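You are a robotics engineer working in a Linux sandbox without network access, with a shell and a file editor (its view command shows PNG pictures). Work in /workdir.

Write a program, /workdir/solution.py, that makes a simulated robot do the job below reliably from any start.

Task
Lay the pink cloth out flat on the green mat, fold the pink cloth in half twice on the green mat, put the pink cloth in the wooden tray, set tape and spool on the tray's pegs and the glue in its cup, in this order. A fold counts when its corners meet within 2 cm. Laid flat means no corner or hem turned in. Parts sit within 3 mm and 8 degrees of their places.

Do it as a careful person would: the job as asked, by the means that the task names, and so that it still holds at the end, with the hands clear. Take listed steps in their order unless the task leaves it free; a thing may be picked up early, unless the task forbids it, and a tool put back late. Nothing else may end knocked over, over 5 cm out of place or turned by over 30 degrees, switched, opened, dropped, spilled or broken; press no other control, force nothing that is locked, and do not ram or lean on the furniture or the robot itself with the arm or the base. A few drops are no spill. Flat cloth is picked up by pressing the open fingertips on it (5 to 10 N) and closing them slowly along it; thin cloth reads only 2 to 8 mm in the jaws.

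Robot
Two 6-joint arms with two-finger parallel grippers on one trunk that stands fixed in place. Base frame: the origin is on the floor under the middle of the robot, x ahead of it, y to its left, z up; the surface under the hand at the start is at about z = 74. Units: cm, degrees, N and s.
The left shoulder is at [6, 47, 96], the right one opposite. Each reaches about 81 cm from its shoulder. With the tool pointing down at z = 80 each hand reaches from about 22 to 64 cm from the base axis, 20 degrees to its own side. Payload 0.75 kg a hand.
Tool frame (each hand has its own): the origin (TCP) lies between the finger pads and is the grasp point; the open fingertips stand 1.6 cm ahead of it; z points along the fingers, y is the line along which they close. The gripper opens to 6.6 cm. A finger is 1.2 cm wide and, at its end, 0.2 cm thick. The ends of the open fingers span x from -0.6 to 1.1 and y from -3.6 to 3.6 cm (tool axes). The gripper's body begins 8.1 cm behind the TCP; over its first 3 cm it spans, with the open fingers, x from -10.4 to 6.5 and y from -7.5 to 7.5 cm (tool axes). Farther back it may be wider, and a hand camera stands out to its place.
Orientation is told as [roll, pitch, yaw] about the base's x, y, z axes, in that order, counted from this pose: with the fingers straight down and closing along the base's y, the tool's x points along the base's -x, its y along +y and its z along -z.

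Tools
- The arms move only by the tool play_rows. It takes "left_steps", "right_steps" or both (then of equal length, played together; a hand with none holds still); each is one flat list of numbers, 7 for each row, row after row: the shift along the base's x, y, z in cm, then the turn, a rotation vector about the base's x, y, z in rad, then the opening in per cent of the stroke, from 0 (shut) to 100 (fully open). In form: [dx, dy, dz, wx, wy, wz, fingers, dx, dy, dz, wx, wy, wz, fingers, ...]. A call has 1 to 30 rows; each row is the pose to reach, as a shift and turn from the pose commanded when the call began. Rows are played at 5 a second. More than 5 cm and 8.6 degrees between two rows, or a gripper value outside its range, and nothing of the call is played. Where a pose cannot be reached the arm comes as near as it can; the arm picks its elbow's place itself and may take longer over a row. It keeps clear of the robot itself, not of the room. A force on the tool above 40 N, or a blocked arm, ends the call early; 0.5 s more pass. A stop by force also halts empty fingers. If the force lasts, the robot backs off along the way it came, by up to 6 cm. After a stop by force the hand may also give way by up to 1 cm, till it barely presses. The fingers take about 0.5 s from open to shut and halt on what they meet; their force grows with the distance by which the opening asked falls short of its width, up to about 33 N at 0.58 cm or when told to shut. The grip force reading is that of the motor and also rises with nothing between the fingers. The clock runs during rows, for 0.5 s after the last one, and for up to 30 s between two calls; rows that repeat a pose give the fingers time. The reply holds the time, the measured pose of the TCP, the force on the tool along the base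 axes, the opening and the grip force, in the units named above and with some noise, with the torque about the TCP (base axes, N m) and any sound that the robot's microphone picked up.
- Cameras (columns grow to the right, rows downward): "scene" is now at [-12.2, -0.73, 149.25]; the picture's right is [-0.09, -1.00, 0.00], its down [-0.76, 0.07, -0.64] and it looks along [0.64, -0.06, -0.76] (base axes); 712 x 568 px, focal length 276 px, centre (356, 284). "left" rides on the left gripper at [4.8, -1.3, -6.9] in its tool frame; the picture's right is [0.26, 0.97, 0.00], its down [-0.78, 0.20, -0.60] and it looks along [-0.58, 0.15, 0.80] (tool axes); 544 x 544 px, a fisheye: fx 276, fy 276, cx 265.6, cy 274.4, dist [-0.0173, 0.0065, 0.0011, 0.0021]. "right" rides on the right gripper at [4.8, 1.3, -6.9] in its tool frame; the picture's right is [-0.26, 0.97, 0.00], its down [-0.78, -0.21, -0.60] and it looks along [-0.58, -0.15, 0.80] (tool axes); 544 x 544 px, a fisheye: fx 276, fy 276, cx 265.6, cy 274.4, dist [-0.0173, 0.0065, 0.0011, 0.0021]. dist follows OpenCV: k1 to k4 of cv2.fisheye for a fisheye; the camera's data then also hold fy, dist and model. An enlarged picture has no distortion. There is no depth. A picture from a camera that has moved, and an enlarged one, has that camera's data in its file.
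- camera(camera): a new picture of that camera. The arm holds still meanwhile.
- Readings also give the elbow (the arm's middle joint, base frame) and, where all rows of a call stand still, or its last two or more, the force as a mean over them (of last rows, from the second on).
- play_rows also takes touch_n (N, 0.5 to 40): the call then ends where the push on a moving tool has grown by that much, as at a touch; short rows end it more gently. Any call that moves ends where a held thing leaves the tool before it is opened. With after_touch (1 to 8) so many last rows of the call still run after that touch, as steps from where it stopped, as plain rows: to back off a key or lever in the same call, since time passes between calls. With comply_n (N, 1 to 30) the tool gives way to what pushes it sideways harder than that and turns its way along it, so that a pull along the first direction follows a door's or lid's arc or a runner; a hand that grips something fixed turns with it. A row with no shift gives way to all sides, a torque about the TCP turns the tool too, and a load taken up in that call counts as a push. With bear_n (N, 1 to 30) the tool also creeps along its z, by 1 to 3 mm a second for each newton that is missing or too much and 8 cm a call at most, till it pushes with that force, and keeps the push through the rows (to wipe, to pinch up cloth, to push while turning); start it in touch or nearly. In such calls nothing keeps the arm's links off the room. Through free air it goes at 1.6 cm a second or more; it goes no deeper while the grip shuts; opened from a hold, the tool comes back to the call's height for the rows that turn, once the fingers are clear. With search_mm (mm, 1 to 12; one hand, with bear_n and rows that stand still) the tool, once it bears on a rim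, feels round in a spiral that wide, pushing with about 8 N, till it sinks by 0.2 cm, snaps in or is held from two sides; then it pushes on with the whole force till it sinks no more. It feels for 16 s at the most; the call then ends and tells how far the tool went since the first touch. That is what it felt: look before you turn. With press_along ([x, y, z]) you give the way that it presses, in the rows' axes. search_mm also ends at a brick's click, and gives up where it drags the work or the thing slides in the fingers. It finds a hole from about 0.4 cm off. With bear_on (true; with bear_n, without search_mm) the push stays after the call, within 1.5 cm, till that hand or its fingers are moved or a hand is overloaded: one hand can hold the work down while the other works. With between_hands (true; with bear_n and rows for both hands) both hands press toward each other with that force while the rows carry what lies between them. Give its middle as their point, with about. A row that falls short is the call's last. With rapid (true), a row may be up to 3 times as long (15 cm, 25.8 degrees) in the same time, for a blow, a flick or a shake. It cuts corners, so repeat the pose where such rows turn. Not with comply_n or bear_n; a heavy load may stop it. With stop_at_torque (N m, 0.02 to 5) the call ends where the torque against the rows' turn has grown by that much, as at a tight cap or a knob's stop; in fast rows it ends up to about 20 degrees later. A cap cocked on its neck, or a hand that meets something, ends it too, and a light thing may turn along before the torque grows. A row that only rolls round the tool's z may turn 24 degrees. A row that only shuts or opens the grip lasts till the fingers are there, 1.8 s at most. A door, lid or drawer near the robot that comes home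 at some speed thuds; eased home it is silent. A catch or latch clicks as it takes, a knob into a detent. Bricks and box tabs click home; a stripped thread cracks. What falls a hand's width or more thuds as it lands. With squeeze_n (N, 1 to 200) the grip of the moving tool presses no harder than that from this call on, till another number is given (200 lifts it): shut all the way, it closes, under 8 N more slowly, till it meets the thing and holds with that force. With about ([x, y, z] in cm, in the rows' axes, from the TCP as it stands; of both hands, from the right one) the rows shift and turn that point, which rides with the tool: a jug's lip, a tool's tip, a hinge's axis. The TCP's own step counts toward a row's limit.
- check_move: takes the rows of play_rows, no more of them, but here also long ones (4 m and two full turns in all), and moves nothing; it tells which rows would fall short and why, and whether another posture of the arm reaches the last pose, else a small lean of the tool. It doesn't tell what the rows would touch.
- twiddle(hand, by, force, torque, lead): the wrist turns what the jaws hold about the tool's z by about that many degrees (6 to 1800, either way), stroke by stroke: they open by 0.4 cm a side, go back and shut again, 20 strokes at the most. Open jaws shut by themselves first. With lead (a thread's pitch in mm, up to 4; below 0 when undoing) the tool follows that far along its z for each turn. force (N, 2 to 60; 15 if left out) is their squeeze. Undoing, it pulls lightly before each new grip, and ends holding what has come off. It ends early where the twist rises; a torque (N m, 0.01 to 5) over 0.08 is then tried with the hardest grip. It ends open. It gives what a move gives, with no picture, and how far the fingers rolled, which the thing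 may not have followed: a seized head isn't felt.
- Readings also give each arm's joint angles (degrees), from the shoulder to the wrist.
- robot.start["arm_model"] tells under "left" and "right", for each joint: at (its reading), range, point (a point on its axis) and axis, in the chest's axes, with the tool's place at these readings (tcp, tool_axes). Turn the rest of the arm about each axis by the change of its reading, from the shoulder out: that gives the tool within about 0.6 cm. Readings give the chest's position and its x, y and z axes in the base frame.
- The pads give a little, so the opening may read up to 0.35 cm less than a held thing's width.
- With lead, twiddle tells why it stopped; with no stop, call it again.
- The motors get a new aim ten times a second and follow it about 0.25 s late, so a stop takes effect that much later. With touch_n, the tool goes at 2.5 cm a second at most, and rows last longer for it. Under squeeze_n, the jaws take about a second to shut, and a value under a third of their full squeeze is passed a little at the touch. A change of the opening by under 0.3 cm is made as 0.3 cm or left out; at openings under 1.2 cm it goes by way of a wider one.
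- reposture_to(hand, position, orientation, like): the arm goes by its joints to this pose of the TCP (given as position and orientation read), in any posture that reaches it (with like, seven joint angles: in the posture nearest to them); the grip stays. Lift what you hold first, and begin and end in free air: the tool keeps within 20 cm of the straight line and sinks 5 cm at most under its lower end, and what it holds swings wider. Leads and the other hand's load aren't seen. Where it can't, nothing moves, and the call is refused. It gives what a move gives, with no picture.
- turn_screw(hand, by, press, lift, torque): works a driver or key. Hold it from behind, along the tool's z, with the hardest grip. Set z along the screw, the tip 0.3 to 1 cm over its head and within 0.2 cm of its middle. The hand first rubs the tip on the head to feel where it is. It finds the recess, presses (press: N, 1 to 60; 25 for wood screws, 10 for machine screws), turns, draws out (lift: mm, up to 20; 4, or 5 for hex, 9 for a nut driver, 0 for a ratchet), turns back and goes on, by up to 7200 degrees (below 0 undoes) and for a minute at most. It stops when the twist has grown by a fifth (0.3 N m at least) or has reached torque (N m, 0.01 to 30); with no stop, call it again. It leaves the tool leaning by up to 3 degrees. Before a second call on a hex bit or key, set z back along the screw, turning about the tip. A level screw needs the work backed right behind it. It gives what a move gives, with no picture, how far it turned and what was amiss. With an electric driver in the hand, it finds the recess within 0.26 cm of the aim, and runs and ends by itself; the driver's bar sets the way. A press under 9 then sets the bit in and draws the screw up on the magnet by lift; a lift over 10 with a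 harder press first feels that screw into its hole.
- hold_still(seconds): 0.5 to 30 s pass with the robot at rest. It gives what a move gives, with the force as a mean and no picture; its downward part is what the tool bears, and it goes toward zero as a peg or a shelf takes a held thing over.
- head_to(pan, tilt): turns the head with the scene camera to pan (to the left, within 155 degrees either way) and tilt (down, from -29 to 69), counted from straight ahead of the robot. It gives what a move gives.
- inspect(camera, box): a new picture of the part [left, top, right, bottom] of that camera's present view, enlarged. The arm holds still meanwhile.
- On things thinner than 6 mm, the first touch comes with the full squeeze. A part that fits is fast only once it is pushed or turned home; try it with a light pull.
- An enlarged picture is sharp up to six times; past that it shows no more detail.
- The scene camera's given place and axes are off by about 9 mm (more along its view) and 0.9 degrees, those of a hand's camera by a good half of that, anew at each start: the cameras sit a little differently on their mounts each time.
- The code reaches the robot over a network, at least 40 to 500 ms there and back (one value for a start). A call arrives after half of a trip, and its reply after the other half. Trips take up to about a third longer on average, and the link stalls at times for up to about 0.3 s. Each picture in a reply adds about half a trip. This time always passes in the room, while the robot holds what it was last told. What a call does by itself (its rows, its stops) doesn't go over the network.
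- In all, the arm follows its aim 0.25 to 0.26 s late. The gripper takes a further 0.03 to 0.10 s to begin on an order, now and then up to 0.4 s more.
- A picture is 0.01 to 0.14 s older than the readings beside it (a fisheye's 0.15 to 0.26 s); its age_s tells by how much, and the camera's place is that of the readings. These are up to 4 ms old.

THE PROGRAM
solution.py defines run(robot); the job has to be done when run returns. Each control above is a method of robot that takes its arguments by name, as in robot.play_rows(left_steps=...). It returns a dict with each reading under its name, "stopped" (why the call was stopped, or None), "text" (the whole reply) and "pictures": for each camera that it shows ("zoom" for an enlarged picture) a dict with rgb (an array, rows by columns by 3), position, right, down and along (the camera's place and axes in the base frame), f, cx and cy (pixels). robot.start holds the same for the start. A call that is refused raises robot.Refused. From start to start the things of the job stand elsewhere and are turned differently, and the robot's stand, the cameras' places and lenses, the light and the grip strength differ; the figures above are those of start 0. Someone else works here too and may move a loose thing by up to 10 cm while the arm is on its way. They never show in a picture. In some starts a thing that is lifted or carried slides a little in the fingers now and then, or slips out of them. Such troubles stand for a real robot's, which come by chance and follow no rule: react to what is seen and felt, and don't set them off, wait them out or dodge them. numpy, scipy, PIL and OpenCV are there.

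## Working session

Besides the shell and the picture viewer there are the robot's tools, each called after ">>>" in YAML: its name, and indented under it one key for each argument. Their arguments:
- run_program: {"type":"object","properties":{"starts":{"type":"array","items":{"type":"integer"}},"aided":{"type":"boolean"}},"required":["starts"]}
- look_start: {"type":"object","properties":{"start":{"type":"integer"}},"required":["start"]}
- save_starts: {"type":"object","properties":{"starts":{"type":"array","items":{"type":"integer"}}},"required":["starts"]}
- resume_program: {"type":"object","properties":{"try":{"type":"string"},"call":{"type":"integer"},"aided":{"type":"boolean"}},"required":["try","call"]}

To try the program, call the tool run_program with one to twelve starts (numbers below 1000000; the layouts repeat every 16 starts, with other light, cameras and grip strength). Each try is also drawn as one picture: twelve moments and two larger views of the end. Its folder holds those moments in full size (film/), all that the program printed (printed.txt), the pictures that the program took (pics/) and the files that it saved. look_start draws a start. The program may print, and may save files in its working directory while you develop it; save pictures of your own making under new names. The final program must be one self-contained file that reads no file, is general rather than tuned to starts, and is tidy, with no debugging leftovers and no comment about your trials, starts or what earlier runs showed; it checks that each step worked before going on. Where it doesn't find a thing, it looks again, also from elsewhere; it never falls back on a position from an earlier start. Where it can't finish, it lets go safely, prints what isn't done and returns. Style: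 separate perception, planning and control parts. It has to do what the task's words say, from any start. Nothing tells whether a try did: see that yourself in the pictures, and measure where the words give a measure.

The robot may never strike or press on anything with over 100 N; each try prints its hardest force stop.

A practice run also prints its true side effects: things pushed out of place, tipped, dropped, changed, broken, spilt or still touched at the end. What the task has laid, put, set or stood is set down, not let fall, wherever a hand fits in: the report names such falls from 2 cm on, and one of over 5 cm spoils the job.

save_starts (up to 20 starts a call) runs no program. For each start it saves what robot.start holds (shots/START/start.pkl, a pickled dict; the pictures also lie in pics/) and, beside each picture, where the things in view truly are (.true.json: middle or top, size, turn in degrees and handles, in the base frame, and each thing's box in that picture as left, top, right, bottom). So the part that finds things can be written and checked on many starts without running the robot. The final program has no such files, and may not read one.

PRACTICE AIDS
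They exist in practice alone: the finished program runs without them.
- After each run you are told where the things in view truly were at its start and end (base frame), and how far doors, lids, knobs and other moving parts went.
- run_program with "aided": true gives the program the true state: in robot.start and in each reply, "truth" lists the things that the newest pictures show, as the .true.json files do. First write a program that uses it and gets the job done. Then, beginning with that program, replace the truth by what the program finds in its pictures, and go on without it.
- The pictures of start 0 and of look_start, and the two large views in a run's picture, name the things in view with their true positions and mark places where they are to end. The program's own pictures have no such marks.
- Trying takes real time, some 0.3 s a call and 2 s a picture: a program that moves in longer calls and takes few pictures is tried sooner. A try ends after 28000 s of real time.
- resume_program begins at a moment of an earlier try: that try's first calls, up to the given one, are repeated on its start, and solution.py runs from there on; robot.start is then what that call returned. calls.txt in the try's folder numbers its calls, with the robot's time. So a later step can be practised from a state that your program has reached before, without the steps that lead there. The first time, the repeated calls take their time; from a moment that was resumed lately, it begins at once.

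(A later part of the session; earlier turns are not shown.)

View /tmp/m.png

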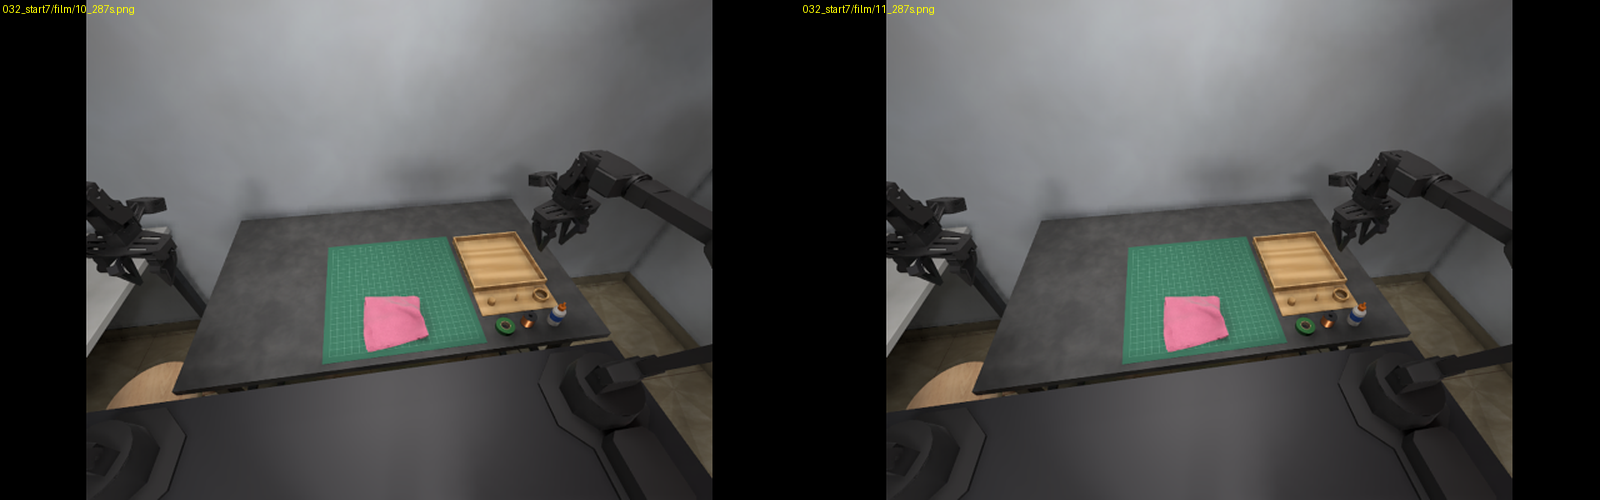

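```bash
cd /workdir; ls; ls src dev runs | head -150; wc -l src/*.py dev/*.py
```

```text
__pycache__
dev
old
pics
runs
shots
solution.py
src
start0
dev:
a1.py
a2.py
a3.py
a4.py
a5.py
a6.py
b1.py
brief.py
build.sh
cam.py
e1.py
e2.py
e3.py
e4.py
grid.py
h1.py
harness.py
hooks.py
lib0.py
load.py
m1.py
mock.py
mont.py
queue
r1.py
r2.py
r3.py
r4.py

runs:
002_start0
003_start0
003_start1
003_start2
003_start4
004_start3
004_start5
004_start8
005_start3
005_start5
006_start0
006_start1
006_start2
006_start3
006_start4
006_start5
007_start3
008_start0
008_start1
008_start2
008_start3
008_start4
008_start5
008_start6
008_start7
009_start0
009_start1
009_start10
009_start11
009_start2
009_start3
009_start4
009_start5
009_start6
009_start7
009_start8
009_start9
010_start7
011_start7
012_start7
013_start7
014_start7
015_start7
016_start7
017_start7
018_start7
019_start7
020_start7
021_start7
022_start7
023_start7
024_start7
025_start7
026_start7
027_start7
028_start7
029_start7
030_start7
031_start7
032_start7

src:
10_base.py
20_cloth_vision.py
40_arm.py
50_plan.py
60_control.py
70_spread.py
   287 src/10_base.py
   119 src/20_cloth_vision.py
   151 src/40_arm.py
    96 src/50_plan.py
   257 src/60_control.py
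   258 src/70_spread.py
    35 dev/a1.py
    16 dev/a2.py
    42 dev/a3.py
    61 dev/a4.py
    16 dev/a5.py
    17 dev/a6.py
    11 dev/b1.py
    17 dev/brief.py
    35 dev/cam.py
    24 dev/e1.py
    30 dev/e2.py
    20 dev/e3.py
    22 dev/e4.py
    40 dev/grid.py
    15 dev/h1.py
    92 dev/harness.py
     9 dev/hooks.py
    79 dev/lib0.py
    11 dev/load.py
     9 dev/m1.py
    40 dev/mock.py
    13 dev/mont.py
     2 dev/r1.py
    27 dev/r2.py
    64 dev/r3.py
   261 dev/r4.py
  2176 total
```

```bash
cd /workdir; cat src/10_base.py src/20_cloth_vision.py
```

```text
"""Spread, fold and stow a cloth, then set tape, spool and glue on the tray's fittings.

Parts: geometry, perception, arm model, planning, control, and the steps of the job.
Units are cm, degrees and N in the base frame; joint angles are in radians.
"""
import copy
import itertools
import math
from typing import NamedTuple

import cv2
import numpy as np
from scipy.optimize import least_squares
from scipy.spatial.transform import Rotation

SIDES = ("left", "right")
OTHER = {"left": "right", "right": "left"}
SIGN = {"left": 1.0, "right": -1.0}
UP = np.array([0.0, 0.0, 1.0])

TABLE_Z = 74.0
MAT_Z = 74.2
MAT_HALF = 23.0                  # the mat's lines are 2 cm apart and end 2 cm inside its edge
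CLOTH = 35.0                     # the side of the square cloth
STROKE = 6.6
TIP_AHEAD = 1.6                  # from the TCP to the fingertips
TIP_CORNER_X = 0.93              # tool x of the fingertip corner that the hand camera sees
TIPS = np.array([0.35, 0.0, TIP_AHEAD])
TOOL_DOWN = np.diag([-1.0, 1.0, -1.0])


class Trouble(Exception):
    """A step did not go as planned and has to be looked at again."""


# ======================================================================== geometry

def norm(v):
    return float(np.linalg.norm(v))


def unit(v):
    return np.asarray(v, float) / max(norm(v), 1e-9)


def wrap(angle, period=360.0):
    return (angle + period / 2) % period - period / 2


def bearing(v):
    return math.degrees(math.atan2(v[1], v[0]))


def toward(angle):
    return np.array([math.cos(math.radians(angle)), math.sin(math.radians(angle))])


def cross2(a, b):
    return a[..., 0] * b[..., 1] - a[..., 1] * b[..., 0]


def at(xy, z):
    return np.array([xy[0], xy[1], z], float)


def turn(axes, angles):
    return Rotation.from_euler(axes, angles, degrees=True).as_matrix()


def turn_by(vector):
    return Rotation.from_rotvec(vector).as_matrix()


def turn_vector(matrix):
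    return Rotation.from_matrix(matrix).as_rotvec()


class Frame(NamedTuple):
    """A place and heading on the table."""
    origin: np.ndarray
    yaw: float

    def to_base(self, local):
        return np.asarray(local, float) @ turn("z", self.yaw)[:2, :2].T + self.origin

    def to_local(self, xy):
        return (np.asarray(xy, float)[..., :2] - self.origin) @ turn("z", self.yaw)[:2, :2]


class View:
    """A picture with its camera's lens and pose."""

    def __init__(self, picture):
        self.rgb = np.ascontiguousarray(picture["rgb"])
        self.p = np.array(picture["position"], float)
        axes = np.array([picture["right"], picture["down"], picture["along"]], float).T
        self.R = Rotation.from_matrix(axes).as_matrix()
        self.f = float(picture["f"])
        self.centre = np.array([picture["cx"], picture["cy"]], float) - 0.5
        fisheye = picture.get("model") == "fisheye"
        self.lens = [*np.asarray(picture["dist"], float)[::-1], 1.0] if fisheye else None

    def posed(self, p, R):
        view = copy.copy(self)
        view.p, view.R = p, R
        return view

    def rays(self, pixels):
        m = (np.asarray(pixels, float) - self.centre) / self.f
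        radius = np.maximum(np.linalg.norm(m, axis=-1, keepdims=True), 1e-9)
        angle = np.arctan(radius)
        if self.lens is not None:
            for _ in range(8):
                angle = radius / np.polyval(self.lens, angle * angle)
        return np.concatenate([m / radius * np.sin(angle), np.cos(angle)], -1) @ self.R.T

    def on_level(self, pixels, z):
        rays = self.rays(pixels)
        return (self.p + rays * ((z - self.p[2]) / np.minimum(rays[..., 2:], -1e-3)))[..., :2]

    def pixels(self, points):
        q = (np.asarray(points, float) - self.p) @ self.R
        if self.lens is None:
            return q[..., :2] / np.maximum(q[..., 2:], 1e-3) * self.f + self.centre
        radius = np.maximum(np.linalg.norm(q[..., :2], axis=-1, keepdims=True), 1e-9)
        angle = np.arctan2(radius, q[..., 2:])
        return q[..., :2] / radius * angle * np.polyval(self.lens, angle * angle) * self.f + self.centre

    def sample(self, image, points):
        uv = self.pixels(points).astype(np.float32)
        return cv2.remap(image, uv[..., 0], uv[..., 1], cv2.INTER_LINEAR)


class TopView:
    """A square of one level, redrawn from above: far is up and left is left."""

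    def __init__(self, view, centre, half, z, cell=0.1):
        self.corner, self.cell = np.asarray(centre[:2], float) + half, cell
        steps = np.arange(int(2 * half / cell)) * cell
        x, y = np.meshgrid(self.corner[0] - steps, self.corner[1] - steps, indexing="ij")
        self.points = np.stack([x, y, np.full_like(x, z)], -1)
        self.rgb = view.sample(view.rgb, self.points)

    def to_base(self, pixels):
        return self.corner - np.asarray(pixels, float)[..., ::-1] * self.cell

    def to_pixels(self, xy):
        return ((self.corner - np.asarray(xy, float)[..., :2]) / self.cell)[..., ::-1]


# ======================================================================== perception: mat and fingers

def colour_mask(rgb, hues, saturation, value, blur=1.0):
    """Pixels with a hue (0 to 180, may wrap round) in this range and enough colour and light."""
    h, s, v = cv2.split(cv2.cvtColor(cv2.GaussianBlur(rgb, (0, 0), blur), cv2.COLOR_RGB2HSV))
    within = (h.astype(int) - hues[0]) % 180 <= (hues[1] - hues[0]) % 180
    return (within & (s >= saturation) & (v >= value)).astype(np.uint8)


def disc(size):
    return cv2.getStructuringElement(cv2.MORPH_ELLIPSE, (size, size))


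def largest_contour(mask):
    contours, _ = cv2.findContours(mask, cv2.RETR_EXTERNAL, cv2.CHAIN_APPROX_NONE)
    return max(contours, key=cv2.contourArea) if contours else None


def mat_mask(rgb):
    return cv2.morphologyEx(colour_mask(rgb, (66, 95), 45, 35, 1.5), cv2.MORPH_CLOSE, disc(5))


def line_points(rgb):
    """Points on the mat's bright lines, with the lines' directions, in pixels."""
    light = np.log(cv2.GaussianBlur(rgb[..., :2].astype(np.float32).sum(2), (0, 0), 1.3) + 8)
    gx, gy = (cv2.Sobel(light, cv2.CV_32F, *order) / 8 for order in ((1, 0), (0, 1)))
    xx, xy, yy = (cv2.Sobel(light, cv2.CV_32F, *order) / 4 for order in ((2, 0), (1, 1), (0, 2)))
    spread = np.hypot((xx - yy) / 2, xy)
    across, along = (xx + yy) / 2 - spread, (xx + yy) / 2 + spread
    angle = 0.5 * np.arctan2(-2 * xy, yy - xx)
    offset = -(gx * np.cos(angle) + gy * np.sin(angle)) / np.minimum(across, -1e-6)
    crest = (across < -0.008) & (np.abs(along) < -0.25 * across) & (np.abs(offset) < 0.55)
    v, u = np.nonzero(crest & (cv2.erode(mat_mask(rgb), disc(11)) > 0))
    keep = slice(None, None, max(1, len(u) // 2000))
    v, u = v[keep], u[keep]
    normal = np.c_[np.cos(angle[v, u]), np.sin(angle[v, u])]
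    return np.c_[u, v] + normal * offset[v, u][:, None], normal[:, ::-1] * [1, -1]


def fit_grid(view, yaw, rough):
    """Camera pose from the mat's lines.

    Returns the camera's axes in the mat's frame, its place over the mat's middle modulo the
    2 cm pitch, and its height; None if too few lines fit. With rough, the given axes may be
    several degrees off.
    """
    pixels, tangents = line_points(view.rgb)
    to_mat = turn("z", -yaw)
    rays = view.rays(pixels) @ to_mat.T
    planes = np.cross(rays, view.rays(pixels + tangents) @ to_mat.T)
    steep = rays[:, 2] < -0.4
    rays, planes = rays[steep], planes[steep] / np.linalg.norm(planes[steep], axis=1, keepdims=True)
    if len(rays) < 150:
        return None

    def slant(w):
        turned = planes @ turn_by(w).T
        return turned[:, :2][np.arange(len(turned)), np.abs(turned[:, :2]).argmin(1)]

    w = np.zeros(3)
    for scale in (0.1, 0.03) if rough else ():
        w = least_squares(lambda w: np.r_[slant(w), 0.3 * w], w, loss="cauchy", f_scale=scale).x
    straight = np.abs(slant(w)) < 0.12
    axis = np.abs((planes @ turn_by(w).T)[straight, :2]).argmax(1)
    rays = rays[straight]
    if min(axis.sum(), (1 - axis).sum()) < 50:
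        return None
    weight = rays[:, 2] ** 2

    def slopes(w):
        turned = rays @ turn_by(w).T
        return turned[np.arange(len(rays)), axis] / -turned[:, 2]

    def misses(x):
        return wrap(x[5] * slopes(x[:3]) + x[3:5][axis] + 1.0, 2.0) * weight

    height = view.p[2] - MAT_Z
    heights = height + np.arange(-1.0, 1.0, 0.015) * (2.5 + 0.03 * height)
    waves = np.exp(1j * np.pi * heights[:, None] * slopes(w)) * weight
    sums = np.stack([waves[:, axis == k].sum(1) for k in (0, 1)], 1)
    best = np.abs(sums).sum(1).argmax()
    x = np.r_[w, 1.0 - np.angle(sums[best]) / np.pi, heights[best]]
    for scale in (0.2, 0.05):
        x = least_squares(misses, x, loss="cauchy", f_scale=scale).x
    if np.mean(np.abs(misses(x)) / weight < 0.15) < 0.8:
        return None
    return turn_by(x[:3]) @ to_mat @ view.R, x[3:5], x[5]


def find_mat(view):
    """The mat's frame, from its far and side edges: the robot may hide the near one."""
    top = TopView(view, (50.0, 0.0), 60.0, MAT_Z, 0.15)
    contour = largest_contour(cv2.morphologyEx(mat_mask(top.rgb), cv2.MORPH_OPEN, disc(15)))
    if contour is None or cv2.contourArea(contour) * top.cell ** 2 < 1.5 * MAT_HALF ** 2:
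        return None
    edge = top.to_base(contour[:, 0]).astype(np.float32)
    box = cv2.boxPoints(cv2.minAreaRect(edge))
    axes = Frame(np.zeros(2), wrap(bearing(box[1] - box[0]), 90.0))
    local = axes.to_local(edge)
    middle = [local[:, 0].max() - MAT_HALF, (local[:, 1].max() + local[:, 1].min()) / 2]
    return Frame(axes.to_base(middle), axes.yaw)


def locate_on_mat(view, mat):
    """The view with the camera pose that the mat's lines and edges give, or None."""
    fit = fit_grid(view, mat.yaw, rough=True)
    if fit is None:
        return None
    R, phase, height = fit
    guess = mat.to_local(view.p)
    guess = guess + wrap(phase - guess, 2.0)
    pixels = np.mgrid[4:view.rgb.shape[1]:4, 4:view.rgb.shape[0]:4].reshape(2, -1).T
    green = mat_mask(view.rgb)[pixels[:, 1], pixels[:, 0]] > 0
    lit = green | (view.rgb[pixels[:, 1], pixels[:, 0]].max(1) > 45)
    ground = view.posed(at(guess, height), R).on_level(pixels[lit], 0.0)
    shifts = np.array(list(itertools.product((-4.0, -2.0, 0.0, 2.0, 4.0), repeat=2)))
    wrong = [np.sum((np.abs(ground + s).max(1) < MAT_HALF) != green[lit]) + 3 * s @ s for s in shifts]
    place = mat.to_base(guess + shifts[np.argmin(wrong)])
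    return view.posed(at(place, MAT_Z + height), turn("z", mat.yaw) @ R)


def find_fingertips(view):
    """Pixels of the two open fingertips' corners; the view is posed in the tool frame."""
    light = np.log(cv2.GaussianBlur(view.rgb[..., 1], (0, 0), 0.8).astype(np.float32) + 12)
    light = np.clip((light - 2.4) * 80, 0, 255).astype(np.uint8)
    tips = []
    for sign in (-1, 1):
        corner = np.array([TIP_CORNER_X, sign * STROKE / 2, TIP_AHEAD])
        start = view.pixels(corner).round().astype(int) - 55
        window = light[start[1]:start[1] + 110, start[0]:start[0] + 110]
        _, dark = cv2.threshold(window, 0, 1, cv2.THRESH_BINARY_INV + cv2.THRESH_OTSU)
        edge = largest_contour(dark)[:, 0] + start
        outward = unit(view.pixels(corner + [0.1, -0.05 * sign, 0.05]) - view.pixels(corner))
        reach = edge @ outward
        tips.append(edge[reach > reach.max() - 1.0].mean(0) + 1.5 * outward)
    return np.array(tips)


# ======================================================================== perception: cloth

CLOTH_Z = MAT_Z + 0.3


class Corner(NamedTuple):
    xy: np.ndarray
    inward: np.ndarray
    angle: float


def cloth_mask(rgb):
    return cv2.morphologyEx(colour_mask(rgb, (156, 3), 45, 70), cv2.MORPH_OPEN, disc(3))


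class Outline:
    """The cloth's silhouette on the table, as evenly spaced points, counter-clockwise."""
    PITCH = 0.2

    def __init__(self, points):
        if cv2.contourArea(points.astype(np.float32), oriented=True) < 0:
            points = points[::-1]
        loop = np.vstack([points, points[:1]])
        run = np.r_[0.0, np.cumsum(np.linalg.norm(np.diff(loop, axis=0), axis=1))]
        steps = np.arange(0.0, run[-1], self.PITCH)
        self.points = np.c_[np.interp(steps, run, loop[:, 0]), np.interp(steps, run, loop[:, 1])]
        self.area = cv2.contourArea(self.points.astype(np.float32))
        self.middle = cv2.minAreaRect(self.points.astype(np.float32))[0] * np.ones(2)

    def depth(self, xy):
        """How far inside the outline a point lies; below zero outside."""
        return cv2.pointPolygonTest(self.points.astype(np.float32), (float(xy[0]), float(xy[1])), True)

    def legs(self, length):
        k = int(length / self.PITCH)
        return np.roll(self.points, -k, 0) - self.points, np.roll(self.points, k, 0) - self.points

    def angles(self, length):
        ahead, behind = self.legs(length)
        return np.degrees(np.arctan2(cross2(ahead, behind), (ahead * behind).sum(1))) % 360.0

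    def corner_at(self, index):
        ahead = self.legs(3.5)[0][index]
        angle = self.angles(3.5)[index]
        return Corner(self.points[index], toward(bearing(ahead) + angle / 2), angle)

    def corners(self, widest=135.0):
        angles = (self.angles(1.2) + self.angles(2.6)) / 2
        least = np.min([np.roll(angles, k) for k in range(-10, 11)], 0)
        return [self.corner_at(i) for i in np.nonzero((angles == least) & (angles < widest))[0]]

    def farthest(self, score):
        """The corner at the point with the highest score."""
        return self.corner_at(int(np.argmax(score(self.points))))


def trace(top, mask):
    contour = largest_contour(mask)
    if contour is None or cv2.contourArea(contour) * top.cell ** 2 < 40.0:
        return None
    return Outline(top.to_base(cv2.approxPolyDP(contour, 1.0, True)[:, 0]))


def find_cloth(view, centre, half):
    top = TopView(view, centre, half, CLOTH_Z)
    return trace(top, cloth_mask(top.rgb))


def refine_cloth(outline, view, sees):
    """The outline, redrawn from a closer view at those points that this view sees."""
    top = TopView(view, outline.middle, 36.0, CLOTH_Z)
    known = cv2.fillPoly(np.zeros(top.rgb.shape[:2], np.uint8), [top.to_pixels(outline.points).round().astype(int)], 1)
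    return trace(top, cv2.morphologyEx(np.where(sees(top.points), cloth_mask(top.rgb), known), cv2.MORPH_OPEN, disc(3)))


class Hem(NamedTuple):
    """Two corners that look like the ends of one hem; the cloth lies to the left of the way between them."""
    first: Corner
    second: Corner
    doubt: float


def find_hems(outline):
    hems = []
    for first, second in itertools.permutations(outline.corners(), 2):
        chord = second.xy - first.xy
        outside = cross2(outline.points - first.xy, unit(chord)).max()
        slants = (wrap(bearing(first.inward) - bearing(chord) - 45.0),
                  wrap(bearing(second.inward) - bearing(chord) - 135.0))
        inside = -outline.depth(first.xy + chord / 2)
        if CLOTH - 11.0 < norm(chord) < CLOTH + 2.5 and max(outside, inside) < 4.5 and max(np.abs(slants)) < 45.0:
            doubt = (abs(norm(chord) - CLOTH) + outside + max(inside, 0.0) + sum(np.abs(slants)) / 15.0
                     + (abs(first.angle - 90.0) + abs(second.angle - 90.0)) / 15.0)
            hems.append(Hem(first, second, doubt))
    return sorted(hems, key=lambda hem: hem.doubt)


class Sheet:
    """An outline taken as a rectangle that lies square to the mat."""
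    DIAGONALS = np.array([[1, 1], [-1, 1], [-1, -1], [1, -1]])

    def __init__(self, outline, mat):
        self.outline = outline
        local = mat.to_local(outline.points)
        ends = [int(np.argmax(local @ way)) for way in self.DIAGONALS]
        self.corners = [outline.corner_at(i) for i in ends]      # far left, near left, near right, far right
        points = outline.points[ends]
        chords = np.roll(points, -1, 0) - points
        self.sides = np.linalg.norm(chords, axis=1)
        self.diagonals = np.linalg.norm(points[:2] - points[2:], axis=1)
        hems = np.split(np.roll(outline.points, -ends[0], 0), (np.array(ends[1:]) - ends[0]) % len(local))
        self.dents = np.array([cross2(unit(c), h - p).max(initial=0.0) for c, h, p in zip(chords, hems, points)])
        self.margin = MAT_HALF - np.abs(local).max()
        self.cover = outline.area / CLOTH ** 2

    def is_flat(self):
        return (self.cover > 0.93 and self.sides.min() > CLOTH - 2.5 and self.dents.max() < 1.8
                and self.diagonals.min() > CLOTH * math.sqrt(2) - 2.8 and self.margin > 0.0)
```

```bash
cd /workdir; cat src/40_arm.py src/50_plan.py
```

```text
# ======================================================================== arm model

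class Place(NamedTuple):
    """Where a hand is to be: its fingertips, its front's heading, and the fingers' tilt to the front and left."""
    p: np.ndarray
    heading: float
    tilt: float = 0.0
    roll: float = 0.0

    def moved(self, shift):
        return self._replace(p=self.p + shift)

    def at_height(self, z):
        return self._replace(p=at(self.p, z))


class Arm:
    """Kinematics of one arm, and the errors of its readings as learnt from views of the mat."""

    # Joint zeros (6), give under gravity (3), base shift (3), camera shift (3) and turn (3).
    USUAL = np.r_[np.radians([0, 1.0, -1.2, 0, 0, 0, -0.6, 1.9, 0.0]), np.zeros(9)]
    SPREAD = np.r_[np.radians([1.5, 1, 1, 4, 3, 4, 0.3, 0.4, 0.3]), 1.5, 1.5, 0.3, 0.7, 0.7, 0.9,
                   np.radians([0.4, 0.4, 0.4])]
    FRICTION = np.radians([0.22, 0.68, 0.52, 0.3, 0.42, 0.28])
    WRIST_REACH = 58.3
    MOST_SPIN = 145.0

    def __init__(self, side, start):
        model = start["arm_model"][side]
        points = np.array(model["point"], float)
        self.shoulder = np.array(start["chest position"], float) + points[1]
        self.upper, self.fore = norm(points[3] - points[1]), norm(points[5] - points[3])
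        self.hand = norm(np.array(model["tcp"]) - points[5])
        self.side = side
        p, R = self.read_pose(start)
        camera = View(start["pictures"][side])
        self.mount_p, self.mount_R = R.T @ (camera.p - p), R.T @ camera.R
        self.errors = self.USUAL.copy()
        self.sightings, self.tip_rays = [], []

    def read_pose(self, reply):
        return (np.array(reply[self.side + "_position"], float),
                turn("xyz", reply[self.side + "_orientation"]) @ TOOL_DOWN)

    def forward(self, q):
        q = np.asarray(q, float)
        waist, upper, fore = q[..., 0], q[..., 1], q[..., 1] + q[..., 2]
        R = (Rotation.from_euler("ZY", np.stack([waist, fore], -1))
             * Rotation.from_euler("ZYZ", q[..., 3:])).as_matrix()
        out = self.upper * np.sin(upper) + self.fore * np.sin(fore)
        rise = self.upper * np.cos(upper) + self.fore * np.cos(fore)
        wrist = self.shoulder + np.stack([out * np.cos(waist), out * np.sin(waist), rise], -1)
        return wrist + self.hand * R[..., 2], R

    def inverse(self, p, R):
        wrist = p - self.hand * R[:, 2] - self.shoulder
        a, b = self.upper, self.fore
        d = min(norm(wrist), a + b - 0.3)
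        waist = math.atan2(wrist[1], wrist[0])
        upper = math.atan2(norm(wrist[:2]), wrist[2]) - math.acos((a * a + d * d - b * b) / (2 * a * d))
        elbow = math.pi - math.acos((a * a + b * b - d * d) / (2 * a * b))
        forearm = Rotation.from_euler("ZY", [waist, upper + elbow])
        return np.r_[waist, upper, elbow, (forearm.inv() * Rotation.from_matrix(R)).as_euler("ZYZ")]

    def deviation(self, q, errors):
        """True minus read joint angles."""
        fore = q[..., 1] + q[..., 2]
        hand = 8.0 * np.sin(fore + q[..., 4])
        elbow = self.fore * np.sin(fore) + hand
        shoulder = self.upper * np.sin(q[..., 1]) + elbow
        zero = np.zeros_like(hand)
        give = np.stack([zero, errors[6] * shoulder, errors[7] * elbow, zero, errors[8] * hand, zero], -1)
        return errors[:6] + give / 50.0

    def true_pose(self, q, errors=None):
        errors = self.errors if errors is None else errors
        p, R = self.forward(q + self.deviation(q, errors))
        return p + errors[9:12], R

    def camera_pose(self, q, errors):
        p, R = self.true_pose(q, errors)
        return p + R @ (self.mount_p + errors[12:15]), R @ turn_by(errors[15:]) @ self.mount_R

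    def joints_for(self, place):
        """The joint readings at which the hand truly is at this place."""
        R = self.rotation(place)
        q = self.inverse(place.p - R @ TIPS - self.errors[9:12], R)
        return q - self.deviation(q, self.errors)

    def joints_at(self, view):
        R = view.R @ self.mount_R.T
        return self.inverse(view.p - R @ self.mount_p, R)

    def corrected(self, view):
        return view.posed(*self.camera_pose(self.joints_at(view), self.errors))

    def learn_fingertips(self, view):
        in_tool = view.posed(self.mount_p, self.mount_R)
        self.tip_rays.append(in_tool.rays(find_fingertips(in_tool)))

    def learn(self, view, located):
        """Take in one picture whose true camera pose is known, and fit the errors anew."""
        self.sightings.append((self.joints_at(view), located.p, located.R))
        q, places, axes = (np.array(column) for column in zip(*self.sightings))
        tips = np.array([[TIP_CORNER_X, sign * STROKE / 2, TIP_AHEAD] for sign in (-1, 1)])
        rays = np.median(self.tip_rays, 0) if self.tip_rays else np.zeros((2, 3))

        def misfit(x):
            errors = self.USUAL + x * self.SPREAD
            p, R = self.camera_pose(q, errors)
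            tip_miss = np.cross(rays @ turn_by(errors[15:]).T, tips - self.mount_p - errors[12:15])
            return np.r_[(p - places).ravel() / 0.06, turn_vector(R @ axes.transpose(0, 2, 1)).ravel() / 0.002,
                         tip_miss.ravel() / 0.03, x]

        start = (self.errors - self.USUAL) / self.SPREAD
        self.errors = self.USUAL + least_squares(misfit, start, loss="soft_l1", f_scale=3.0).x * self.SPREAD

    def azimuth(self, p):
        return bearing(np.asarray(p[:2]) - self.shoulder[:2])

    def spin(self, p, heading):
        return wrap(heading - self.azimuth(p))

    def allowed(self, place):
        """The place with the nearest heading that the wrist's last joint can take."""
        spin = np.clip(self.spin(place.p, place.heading), -self.MOST_SPIN, self.MOST_SPIN)
        return place._replace(heading=self.azimuth(place.p) + spin)

    def overreach(self, p, fingers):
        """How far the wrist would be beyond its reach with the fingers pointing this way."""
        wrist = p - (self.hand + TIP_AHEAD) * fingers - self.errors[9:12]
        return np.linalg.norm(wrist - self.shoulder, axis=-1) - self.WRIST_REACH

    def rotation(self, place):
        """The tool's axes at a place, leaning outward by as much as the reach demands."""
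        R = turn("ZYX", [place.heading, -place.tilt, place.roll]) @ TOOL_DOWN
        if self.overreach(place.p, R[:, 2]) <= 0:
            return R
        axis = at(toward(self.azimuth(place.p) - 90.0), 0.0)
        leans = turn_by(np.radians(np.arange(0.0, 85.0, 0.5))[:, None] * axis) @ R
        beyond = np.maximum(self.overreach(place.p, leans[:, :, 2]), 0.0)
        return leans[beyond.argmin()]

    def level_tilt(self, p, heading):
        """The least tilt that reaches p with both fingertips equally high, or None."""
        for tilt in sorted(range(-34, 45, 2), key=abs):
            if self.overreach(p, turn("ZY", [heading, -tilt]) @ -UP) <= -0.2:
                return float(tilt)
        return None



# ======================================================================== planning

PINCH_WIDTH = 6.0
ALONG_HEMS = (0, 20, -20, 45, -45, 180, 135, -135, 90, -90)
ACROSS_EDGE = (90, -90, 70, -70, 110, -110)


class Pinch(NamedTuple):
    """Fingertips pressed on the cloth round a point; the hand slides along while they shut.

    swing is the hand's heading less the direction in which the cloth leaves it.
    """
    place: Place
    middle: np.ndarray
    width: float
    swing: float
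    slide: np.ndarray = np.zeros(2)

    def contacts(self):
        across = toward(self.place.heading + 90.0) * self.width / 2
        return np.array([self.middle + across, self.middle - across])


def pinch_at(arm, middle, heading, swing=0.0, width=PINCH_WIDTH):
    """The pinch whose fingertips' lowest edge is at this point, or None if it is out of reach."""
    tilt = arm.level_tilt(at(middle, MAT_Z + 3.0), heading)
    if tilt is None or abs(arm.spin(middle, heading)) > Arm.MOST_SPIN:
        return None
    edge = turn("ZY", [heading, -tilt]) @ TOOL_DOWN @ [0.55 * np.clip(tilt / 6.0, -1.0, 1.0), 0.0, 0.0]
    return Pinch(Place(at(middle, MAT_Z) - edge, heading, tilt), middle, width, swing)


def plan_pinch(arm, corner, swings=ALONG_HEMS):
    """The best pinch next to a corner, or None.

    The fingers close across the corner's bisector with both tips on the cloth, or along it
    with the outer tip just off the cloth.
    """
    half_angle = math.radians(np.clip(corner.angle, 70.0, 140.0) / 2)
    options = []
    for rank, swing in enumerate(swings):
        across = abs(math.cos(math.radians(swing))) * PINCH_WIDTH / 2
        along = abs(math.sin(math.radians(swing))) * PINCH_WIDTH / 2
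        inset = -0.6 if swings is ACROSS_EDGE else across / math.tan(half_angle) + 0.85 / math.sin(half_angle)
        pinch = pinch_at(arm, corner.xy + corner.inward * (along + inset), bearing(corner.inward) + swing, swing)
        if pinch:
            options.append((6.0 * rank + abs(pinch.place.tilt), rank, pinch))
    return min(options)[2] if options else None


def heap_corners(outline):
    """Corners of a heap; sharp ones that stand out come first."""
    return sorted(outline.corners(150.0), key=lambda c: max(c.angle, 55.0) - 3.0 * norm(c.xy - outline.middle))


def shoulders(outline, grip, sign):
    """Where the folds that run from a held corner meet the far hems; first that on the trail's side of this sign."""
    points = outline.points - grip
    length = np.linalg.norm(points, axis=1)
    aside = sign * cross2(unit(points[length.argmax()]), points)
    usable = (length > 24.0) & (length < CLOTH + 1.0)
    return [outline.farthest(lambda _: np.where(usable, way * aside + 0.15 * length, -99.0)) for way in (1, -1)]


def trailing_corners(outline, grip, other):
    """Corners of a cloth laid down from two hands; those next to the first hand's corner come first."""
    along = unit(other - grip)
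    depth = np.abs(cross2(along, outline.points - grip))

    def rank(corner):
        offset = corner.xy - grip
        return (-abs(cross2(along, offset)) + 0.35 * (offset @ along) + max(corner.angle - 100.0, 0.0) / 15.0
                + 2.0 * max(norm(offset) - CLOTH - 1.0, 0.0))

    corners = [c for c in outline.corners(155.0) if norm(c.xy - grip) > 19.0
               and abs(cross2(along, c.xy - grip)) > 0.6 * depth.max()]
    return sorted(corners, key=rank)


def share_hems(outline, arms):
    """For each hem within reach, which hand takes which end; clear hems and near ones come first."""
    shares = []
    for hem in find_hems(outline) if outline.area > 0.42 * CLOTH ** 2 else ():
        way = bearing(hem.second.xy - hem.first.xy)
        ends = dict(zip(SIDES, (hem.first, hem.second) if way < 0 else (hem.second, hem.first)))
        if abs(abs(way) - 90.0) < 60.0 and all(plan_pinch(arms[side], end) for side, end in ends.items()):
            shares.append((hem.doubt + (2.5 if way > 0 else 0.0), ends))
    return [ends for _, ends in sorted(shares, key=lambda share: share[0])]


def spread_middle(mat):
    """Where on the mat the open cloth is best within both arms' reach."""
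    room = MAT_HALF - CLOTH / 2 - 2.0
    return mat.to_base(np.clip(mat.to_local([42.5, 0.0]), -room, room))
```

```bash
cd /workdir; cat src/60_control.py
```

```text
# ======================================================================== control

class Rig:
    """Moves the hands in true coordinates and takes calibrated pictures."""

    def __init__(self, robot):
        self.robot, self.reply = robot, robot.start
        self.arms = {side: Arm(side, robot.start) for side in SIDES}
        self.lag = {side: np.zeros(6) for side in SIDES}
        self.opening = {side: STROKE for side in SIDES}
        self.empty = {side: 0.0 for side in SIDES}
        self.aim = {}
        for side, arm in self.arms.items():
            p, R = arm.read_pose(robot.start)
            self.aim[side] = Place(p + R @ TIPS, bearing(-R[:, 0]))
        self.scene = self.given_scene = View(robot.start["pictures"]["scene"])
        self.mat = None

    # ---- readings

    def joints(self, side):
        arm = self.arms[side]
        return arm.inverse(*arm.read_pose(self.reply))

    def pose(self, side):
        return self.arms[side].true_pose(self.joints(side))

    def place(self, side):
        return self.aim[side]._replace(p=self.tips(side))

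    def tips(self, side):
        p, R = self.pose(side)
        return p + R @ TIPS

    def width(self, side):
        return self.reply[side + "_width"]

    # ---- pictures

    def scene_view(self, points):
        """An enlarged picture of the scene camera that shows these points."""
        pixels = self.scene.pixels(points)
        size = np.array(self.scene.rgb.shape[1::-1])
        box = np.r_[np.clip(pixels.min(0), 0, size - 20), np.clip(pixels.max(0), 20, size)]
        reply = self.robot.inspect(camera="scene", box=[int(v) for v in box])
        return View(reply["pictures"]["zoom"]).posed(self.scene.p, self.scene.R)

    def table_view(self, centre, half, height=5.0):
        half = np.broadcast_to(half, 2)
        return self.scene_view([at(centre[:2] + half * [i, j], z) for i in (-1, 1) for j in (-1, 1)
                                for z in (TABLE_Z, TABLE_Z + height)])

    def hand_view(self, side, learn=False):
        """A hand camera's picture; with learn, the mat in it also refines the arm's model."""
        arm = self.arms[side]
        view = View(self.robot.camera(camera=side)["pictures"][side])
        if learn:
            guess = arm.corrected(view)
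            located = locate_on_mat(guess, self.mat)
            if located and (len(arm.sightings) < 3 or norm(located.p - guess.p) < 1.0):
                if len(arm.tip_rays) < 5 and self.width(side) > STROKE - 0.1:
                    arm.learn_fingertips(view)
                arm.learn(view, located)
        return arm.corrected(view)

    # ---- motion

    def _leg(self, starts, ends, speed):
        """Joint readings for the rows of one straight leg, the same number for each hand."""
        spins = {s: [self.arms[s].spin(e.p, e.heading) for e in (starts[s], ends[s])] for s in ends}
        size = max(max(norm(ends[s].p - starts[s].p), abs(spins[s][1] - spins[s][0]) / 3,
                       norm(np.subtract(ends[s][2:], starts[s][2:])) / 3) for s in ends)
        shares = np.linspace(0.0, 1.0, 2 + int(size / 1.5))
        tracks, effort = {}, np.full(len(shares) - 1, 1e-6)
        for side, end in ends.items():
            arm, start, track = self.arms[side], starts[side], []
            for u in shares:
                p = start.p + u * (end.p - start.p)
                heading = arm.azimuth(p) + np.interp(u, (0, 1), spins[side])
                lean = start[2:] + u * np.subtract(end[2:], start[2:])
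                track.append(arm.joints_for(Place(p, heading, *lean)))
            tracks[side] = np.unwrap(track, axis=0)
            p, R = arm.forward(tracks[side])
            turns = np.linalg.norm(turn_vector(R[1:] @ R[:-1].transpose(0, 2, 1)), axis=1)
            effort = np.max([effort, np.linalg.norm(np.diff(p, axis=0), axis=1) / speed, np.degrees(turns) / 6.8], 0)
        run = np.r_[0.0, np.cumsum(effort)]
        marks = np.linspace(0.0, run[-1], math.ceil(run[-1]) + 1)
        return {s: np.array([np.interp(marks, run, joint) for joint in t.T]).T for s, t in tracks.items()}

    def _commands(self, side, track):
        """Commanded joints for a track, led ahead of it by each joint's friction band."""
        now = self.joints(side)
        fade = np.clip(1.0 - np.arange(len(track)) / min(len(track) - 1, 6), 0.0, 1.0)[:, None]
        track = track + fade * (now - track[0])
        lags, anchor = [self.lag[side]], now.copy()
        for q in track[1:]:
            moves = np.abs(q - anchor) > 0.001
            lags.append(np.where(moves, np.sign(q - anchor) * Arm.FRICTION, lags[-1]))
            anchor[moves] = q[moves]
        self.lag[side] = lags[-1]
        return track + np.array(lags)

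    def follow(self, paths, speed=3.6, settle=0, opening=None, may_stop=False, **options):
        """Moves one or both hands through lists of places; speed is in cm a row."""
        starts, legs = {side: self.place(side) for side in paths}, []
        for ends in zip(*paths.values()):
            ends = dict(zip(paths, ends))
            legs.append(self._leg(starts, ends, speed))
            starts = ends
        poses = {}
        for side in paths:
            track = np.vstack([legs[0][side][:1]] + [leg[side][1:] for leg in legs])
            poses[side] = self._commands(side, track)
            self.aim[side] = starts[side]
            if opening is not None:
                self.opening[side] = opening
        while self._too_long(poses).any():
            gaps = np.nonzero(self._too_long(poses))[0]
            poses = {s: np.insert(q, gaps + 1, (q[gaps] + q[gaps + 1]) / 2, 0) for s, q in poses.items()}
        poses = {s: self.arms[s].forward(np.vstack([q] + [q[-1:]] * settle)) for s, q in poses.items()}
        count = len(next(iter(poses.values()))[0]) - 1
        bounds = np.linspace(0, count, math.ceil(count / 30) + 1).round().astype(int)
        for first, last in zip(bounds[:-1], bounds[1:]):
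            rows = {side: np.c_[p[first + 1:last + 1] - p[first], turn_vector(R[first + 1:last + 1] @ R[first].T),
                                np.full(last - first, self.opening[side])] for side, (p, R) in poses.items()}
            stopped = self.play(rows, **options)
            if stopped:
                for side in paths:
                    self.lag[side] = np.zeros(6)
                    self.aim[side] = self.place(side)._replace(heading=bearing(self.pose(side)[1][:, 1]) - 90.0)
                if may_stop:
                    return stopped
                raise Trouble(stopped)
        return None

    def _too_long(self, commands):
        long = False
        for side, q in commands.items():
            p, R = self.arms[side].forward(q)
            turns = np.linalg.norm(turn_vector(R[1:] @ R[:-1].transpose(0, 2, 1)), axis=1)
            long = long | (np.linalg.norm(np.diff(p, axis=0), axis=1) > 4.9) | (np.degrees(turns) > 8.4)
        return long

    def play(self, rows, **options):
        """Plays rows whose last column is the opening in cm; returns why it stopped, if it did."""
        scale = [1, 1, 1, 1, 1, 1, 100.0 / STROKE]
        steps = {side + "_steps": [round(float(v), 5) for v in (np.asarray(r) * scale).ravel()]
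                 for side, r in rows.items()}
        self.reply = self.robot.play_rows(**steps, **options)
        return self.reply["stopped"]

    def go(self, side, *places, **options):
        return self.follow({side: places}, **options)

    def reach(self, side, place, tolerance, tries=3, speed=2.0):
        """Goes to a place and corrects until the hand is there."""
        for _ in range(tries):
            if norm(self.tips(side) - place.p) < tolerance:
                break
            self.go(side, place, settle=1, speed=speed)

    def fingers(self, sides, *openings, **options):
        """Works the fingers through these openings while the hands stand still."""
        for side in sides:
            self.opening[side] = openings[-1]
        return self.play({side: [[0, 0, 0, 0, 0, 0, w] for w in openings] for side in sides}, **options)

    def rest_place(self, side):
        p = at(self.arms[side].shoulder[:2] + 27.0 * toward(-SIGN[side] * 8.0), 102.0)
        return Place(p, self.arms[side].azimuth(p))

    def park(self, *sides):
        """Lifts open hands and takes them out of the scene camera's way."""
        raised = {s: self.place(s).at_height(max(self.tips(s)[2], 86.0)) for s in sides}
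        self.follow({s: [raised[s], self.rest_place(s)] for s in sides})

    def look_closely(self, spots):
        """Pictures of the hand cameras, each from where it sees its spot clear of the fingers."""
        paths = {}
        for side, spot in spots.items():
            above = spot.moved(self.arms[side].rotation(spot.moved(9.0 * UP)) @ [-3.5, 0.0, -9.5])
            now = self.place(side)
            level = max(above.p[2], TABLE_Z + 12.0)
            paths[side] = [now.at_height(max(now.p[2], level)), above.at_height(level + 1.0), above]
        self.follow(paths, opening=STROKE, settle=2)
        return {side: self.hand_view(side, learn=True) for side in spots}

    def clear_of_fingers(self, side, view, points):
        """Which points a hand's camera sees well, on its own side of the fingertips."""
        p, R = self.pose(side)
        normal = np.cross(R[:, 1], p + R @ [TIP_CORNER_X + 0.4, 0.0, TIP_AHEAD] - view.p)
        rays = points - view.p
        ahead = rays @ view.R[:, 2] / np.linalg.norm(rays, axis=-1)
        return (rays @ normal * (normal @ R[:, 0]) > 0) & (ahead > math.cos(0.92))

    def press(self, slides, force, opening):
        """Presses the fingertips on the table; then the hands slide along it while the fingers go to this opening."""
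        rows = {}
        for side, slide in slides.items():
            steps = 2 if max(map(norm, slides.values())) < 0.1 else 7
            shares = np.r_[np.zeros(12), np.linspace(0.0, 1.0, steps + 1)[1:], np.ones(2 if steps > 2 else 0)]
            widths = self.opening[side] + shares * (opening - self.opening[side])
            rows[side] = np.c_[np.outer(shares, slide), np.zeros((len(shares), 4)), widths]
            self.opening[side] = opening
        return self.play(rows, bear_n=force, press_along=[0, 0, -1])

    def pinch(self, pinches, force=6.0):
        """Presses the open fingertips on the cloth and shuts them along it."""
        above = {}
        for side, pinch in pinches.items():
            radial = pinch.middle - self.arms[side].shoulder[:2]
            drift = unit(radial) * np.interp(norm(radial), (30.0, 48.0), (0.0, 0.55))
            above[side] = pinch.place.moved(at(-drift, 0.6))
        self.follow({s: [p.moved(4.0 * UP), p] for s, p in above.items()}, speed=2.0, settle=1,
                    opening=max(pinch.width for pinch in pinches.values()))
        for side, place in above.items():
            self.reach(side, place, 0.4, tries=1)
        self.press({side: pinch.slide for side, pinch in pinches.items()}, force, 0.0)

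    def holds(self, side):
        return self.opening[side] == 0.0 and self.width(side) > self.empty[side] + 0.105

    # ---- calibration

    def calibrate(self):
        """Ties the scene camera and both arms to the mat, whose lines give true poses."""
        self.follow({side: [self.rest_place(side)] for side in SIDES}, opening=0.0, settle=3)
        self.empty = {side: self.width(side) for side in SIDES}
        self.scene = self.given_scene = View(self.robot.camera(camera="scene")["pictures"]["scene"])
        mat = find_mat(self.scene)
        if mat is None:
            raise Trouble("the mat is not in view")
        view = self.table_view(mat.origin, MAT_HALF + 4.0, 0.0)
        mat = find_mat(view) or mat
        fit = fit_grid(view, mat.yaw, rough=False)
        if fit is not None:
            R, phase, height = fit
            view = view.posed(at(view.p, MAT_Z + height), turn("z", mat.yaw) @ R)
            mat = mat._replace(origin=(find_mat(view) or mat).origin)
            mat = mat._replace(origin=mat.to_base(wrap(mat.to_local(view.p) - phase, 2.0)))
            self.scene = self.scene.posed(view.p, view.R)
        self.mat = mat
        near = ((-15, 16, 86, 0), (-14, 17, 82, 55), (6, 17, 83, -10), (-3, 4, 84, -35))
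        turns = {"left": (0, 1, 2, 3), "right": (3, 2, 1, 0)}
        for step in range(4):
            paths = {}
            for side in SIDES:
                x, y, z, spin = near[turns[side][step]]
                p = at(mat.to_base([x, SIGN[side] * y]), z)
                paths[side] = [Place(p, self.arms[side].azimuth(p) + SIGN[side] * spin)]
            self.follow(paths, opening=STROKE, settle=2)
            for side in SIDES:
                self.hand_view(side, learn=True)
        if min(len(arm.sightings) for arm in self.arms.values()) < 2:
            raise Trouble("the hand cameras do not see the mat")
```

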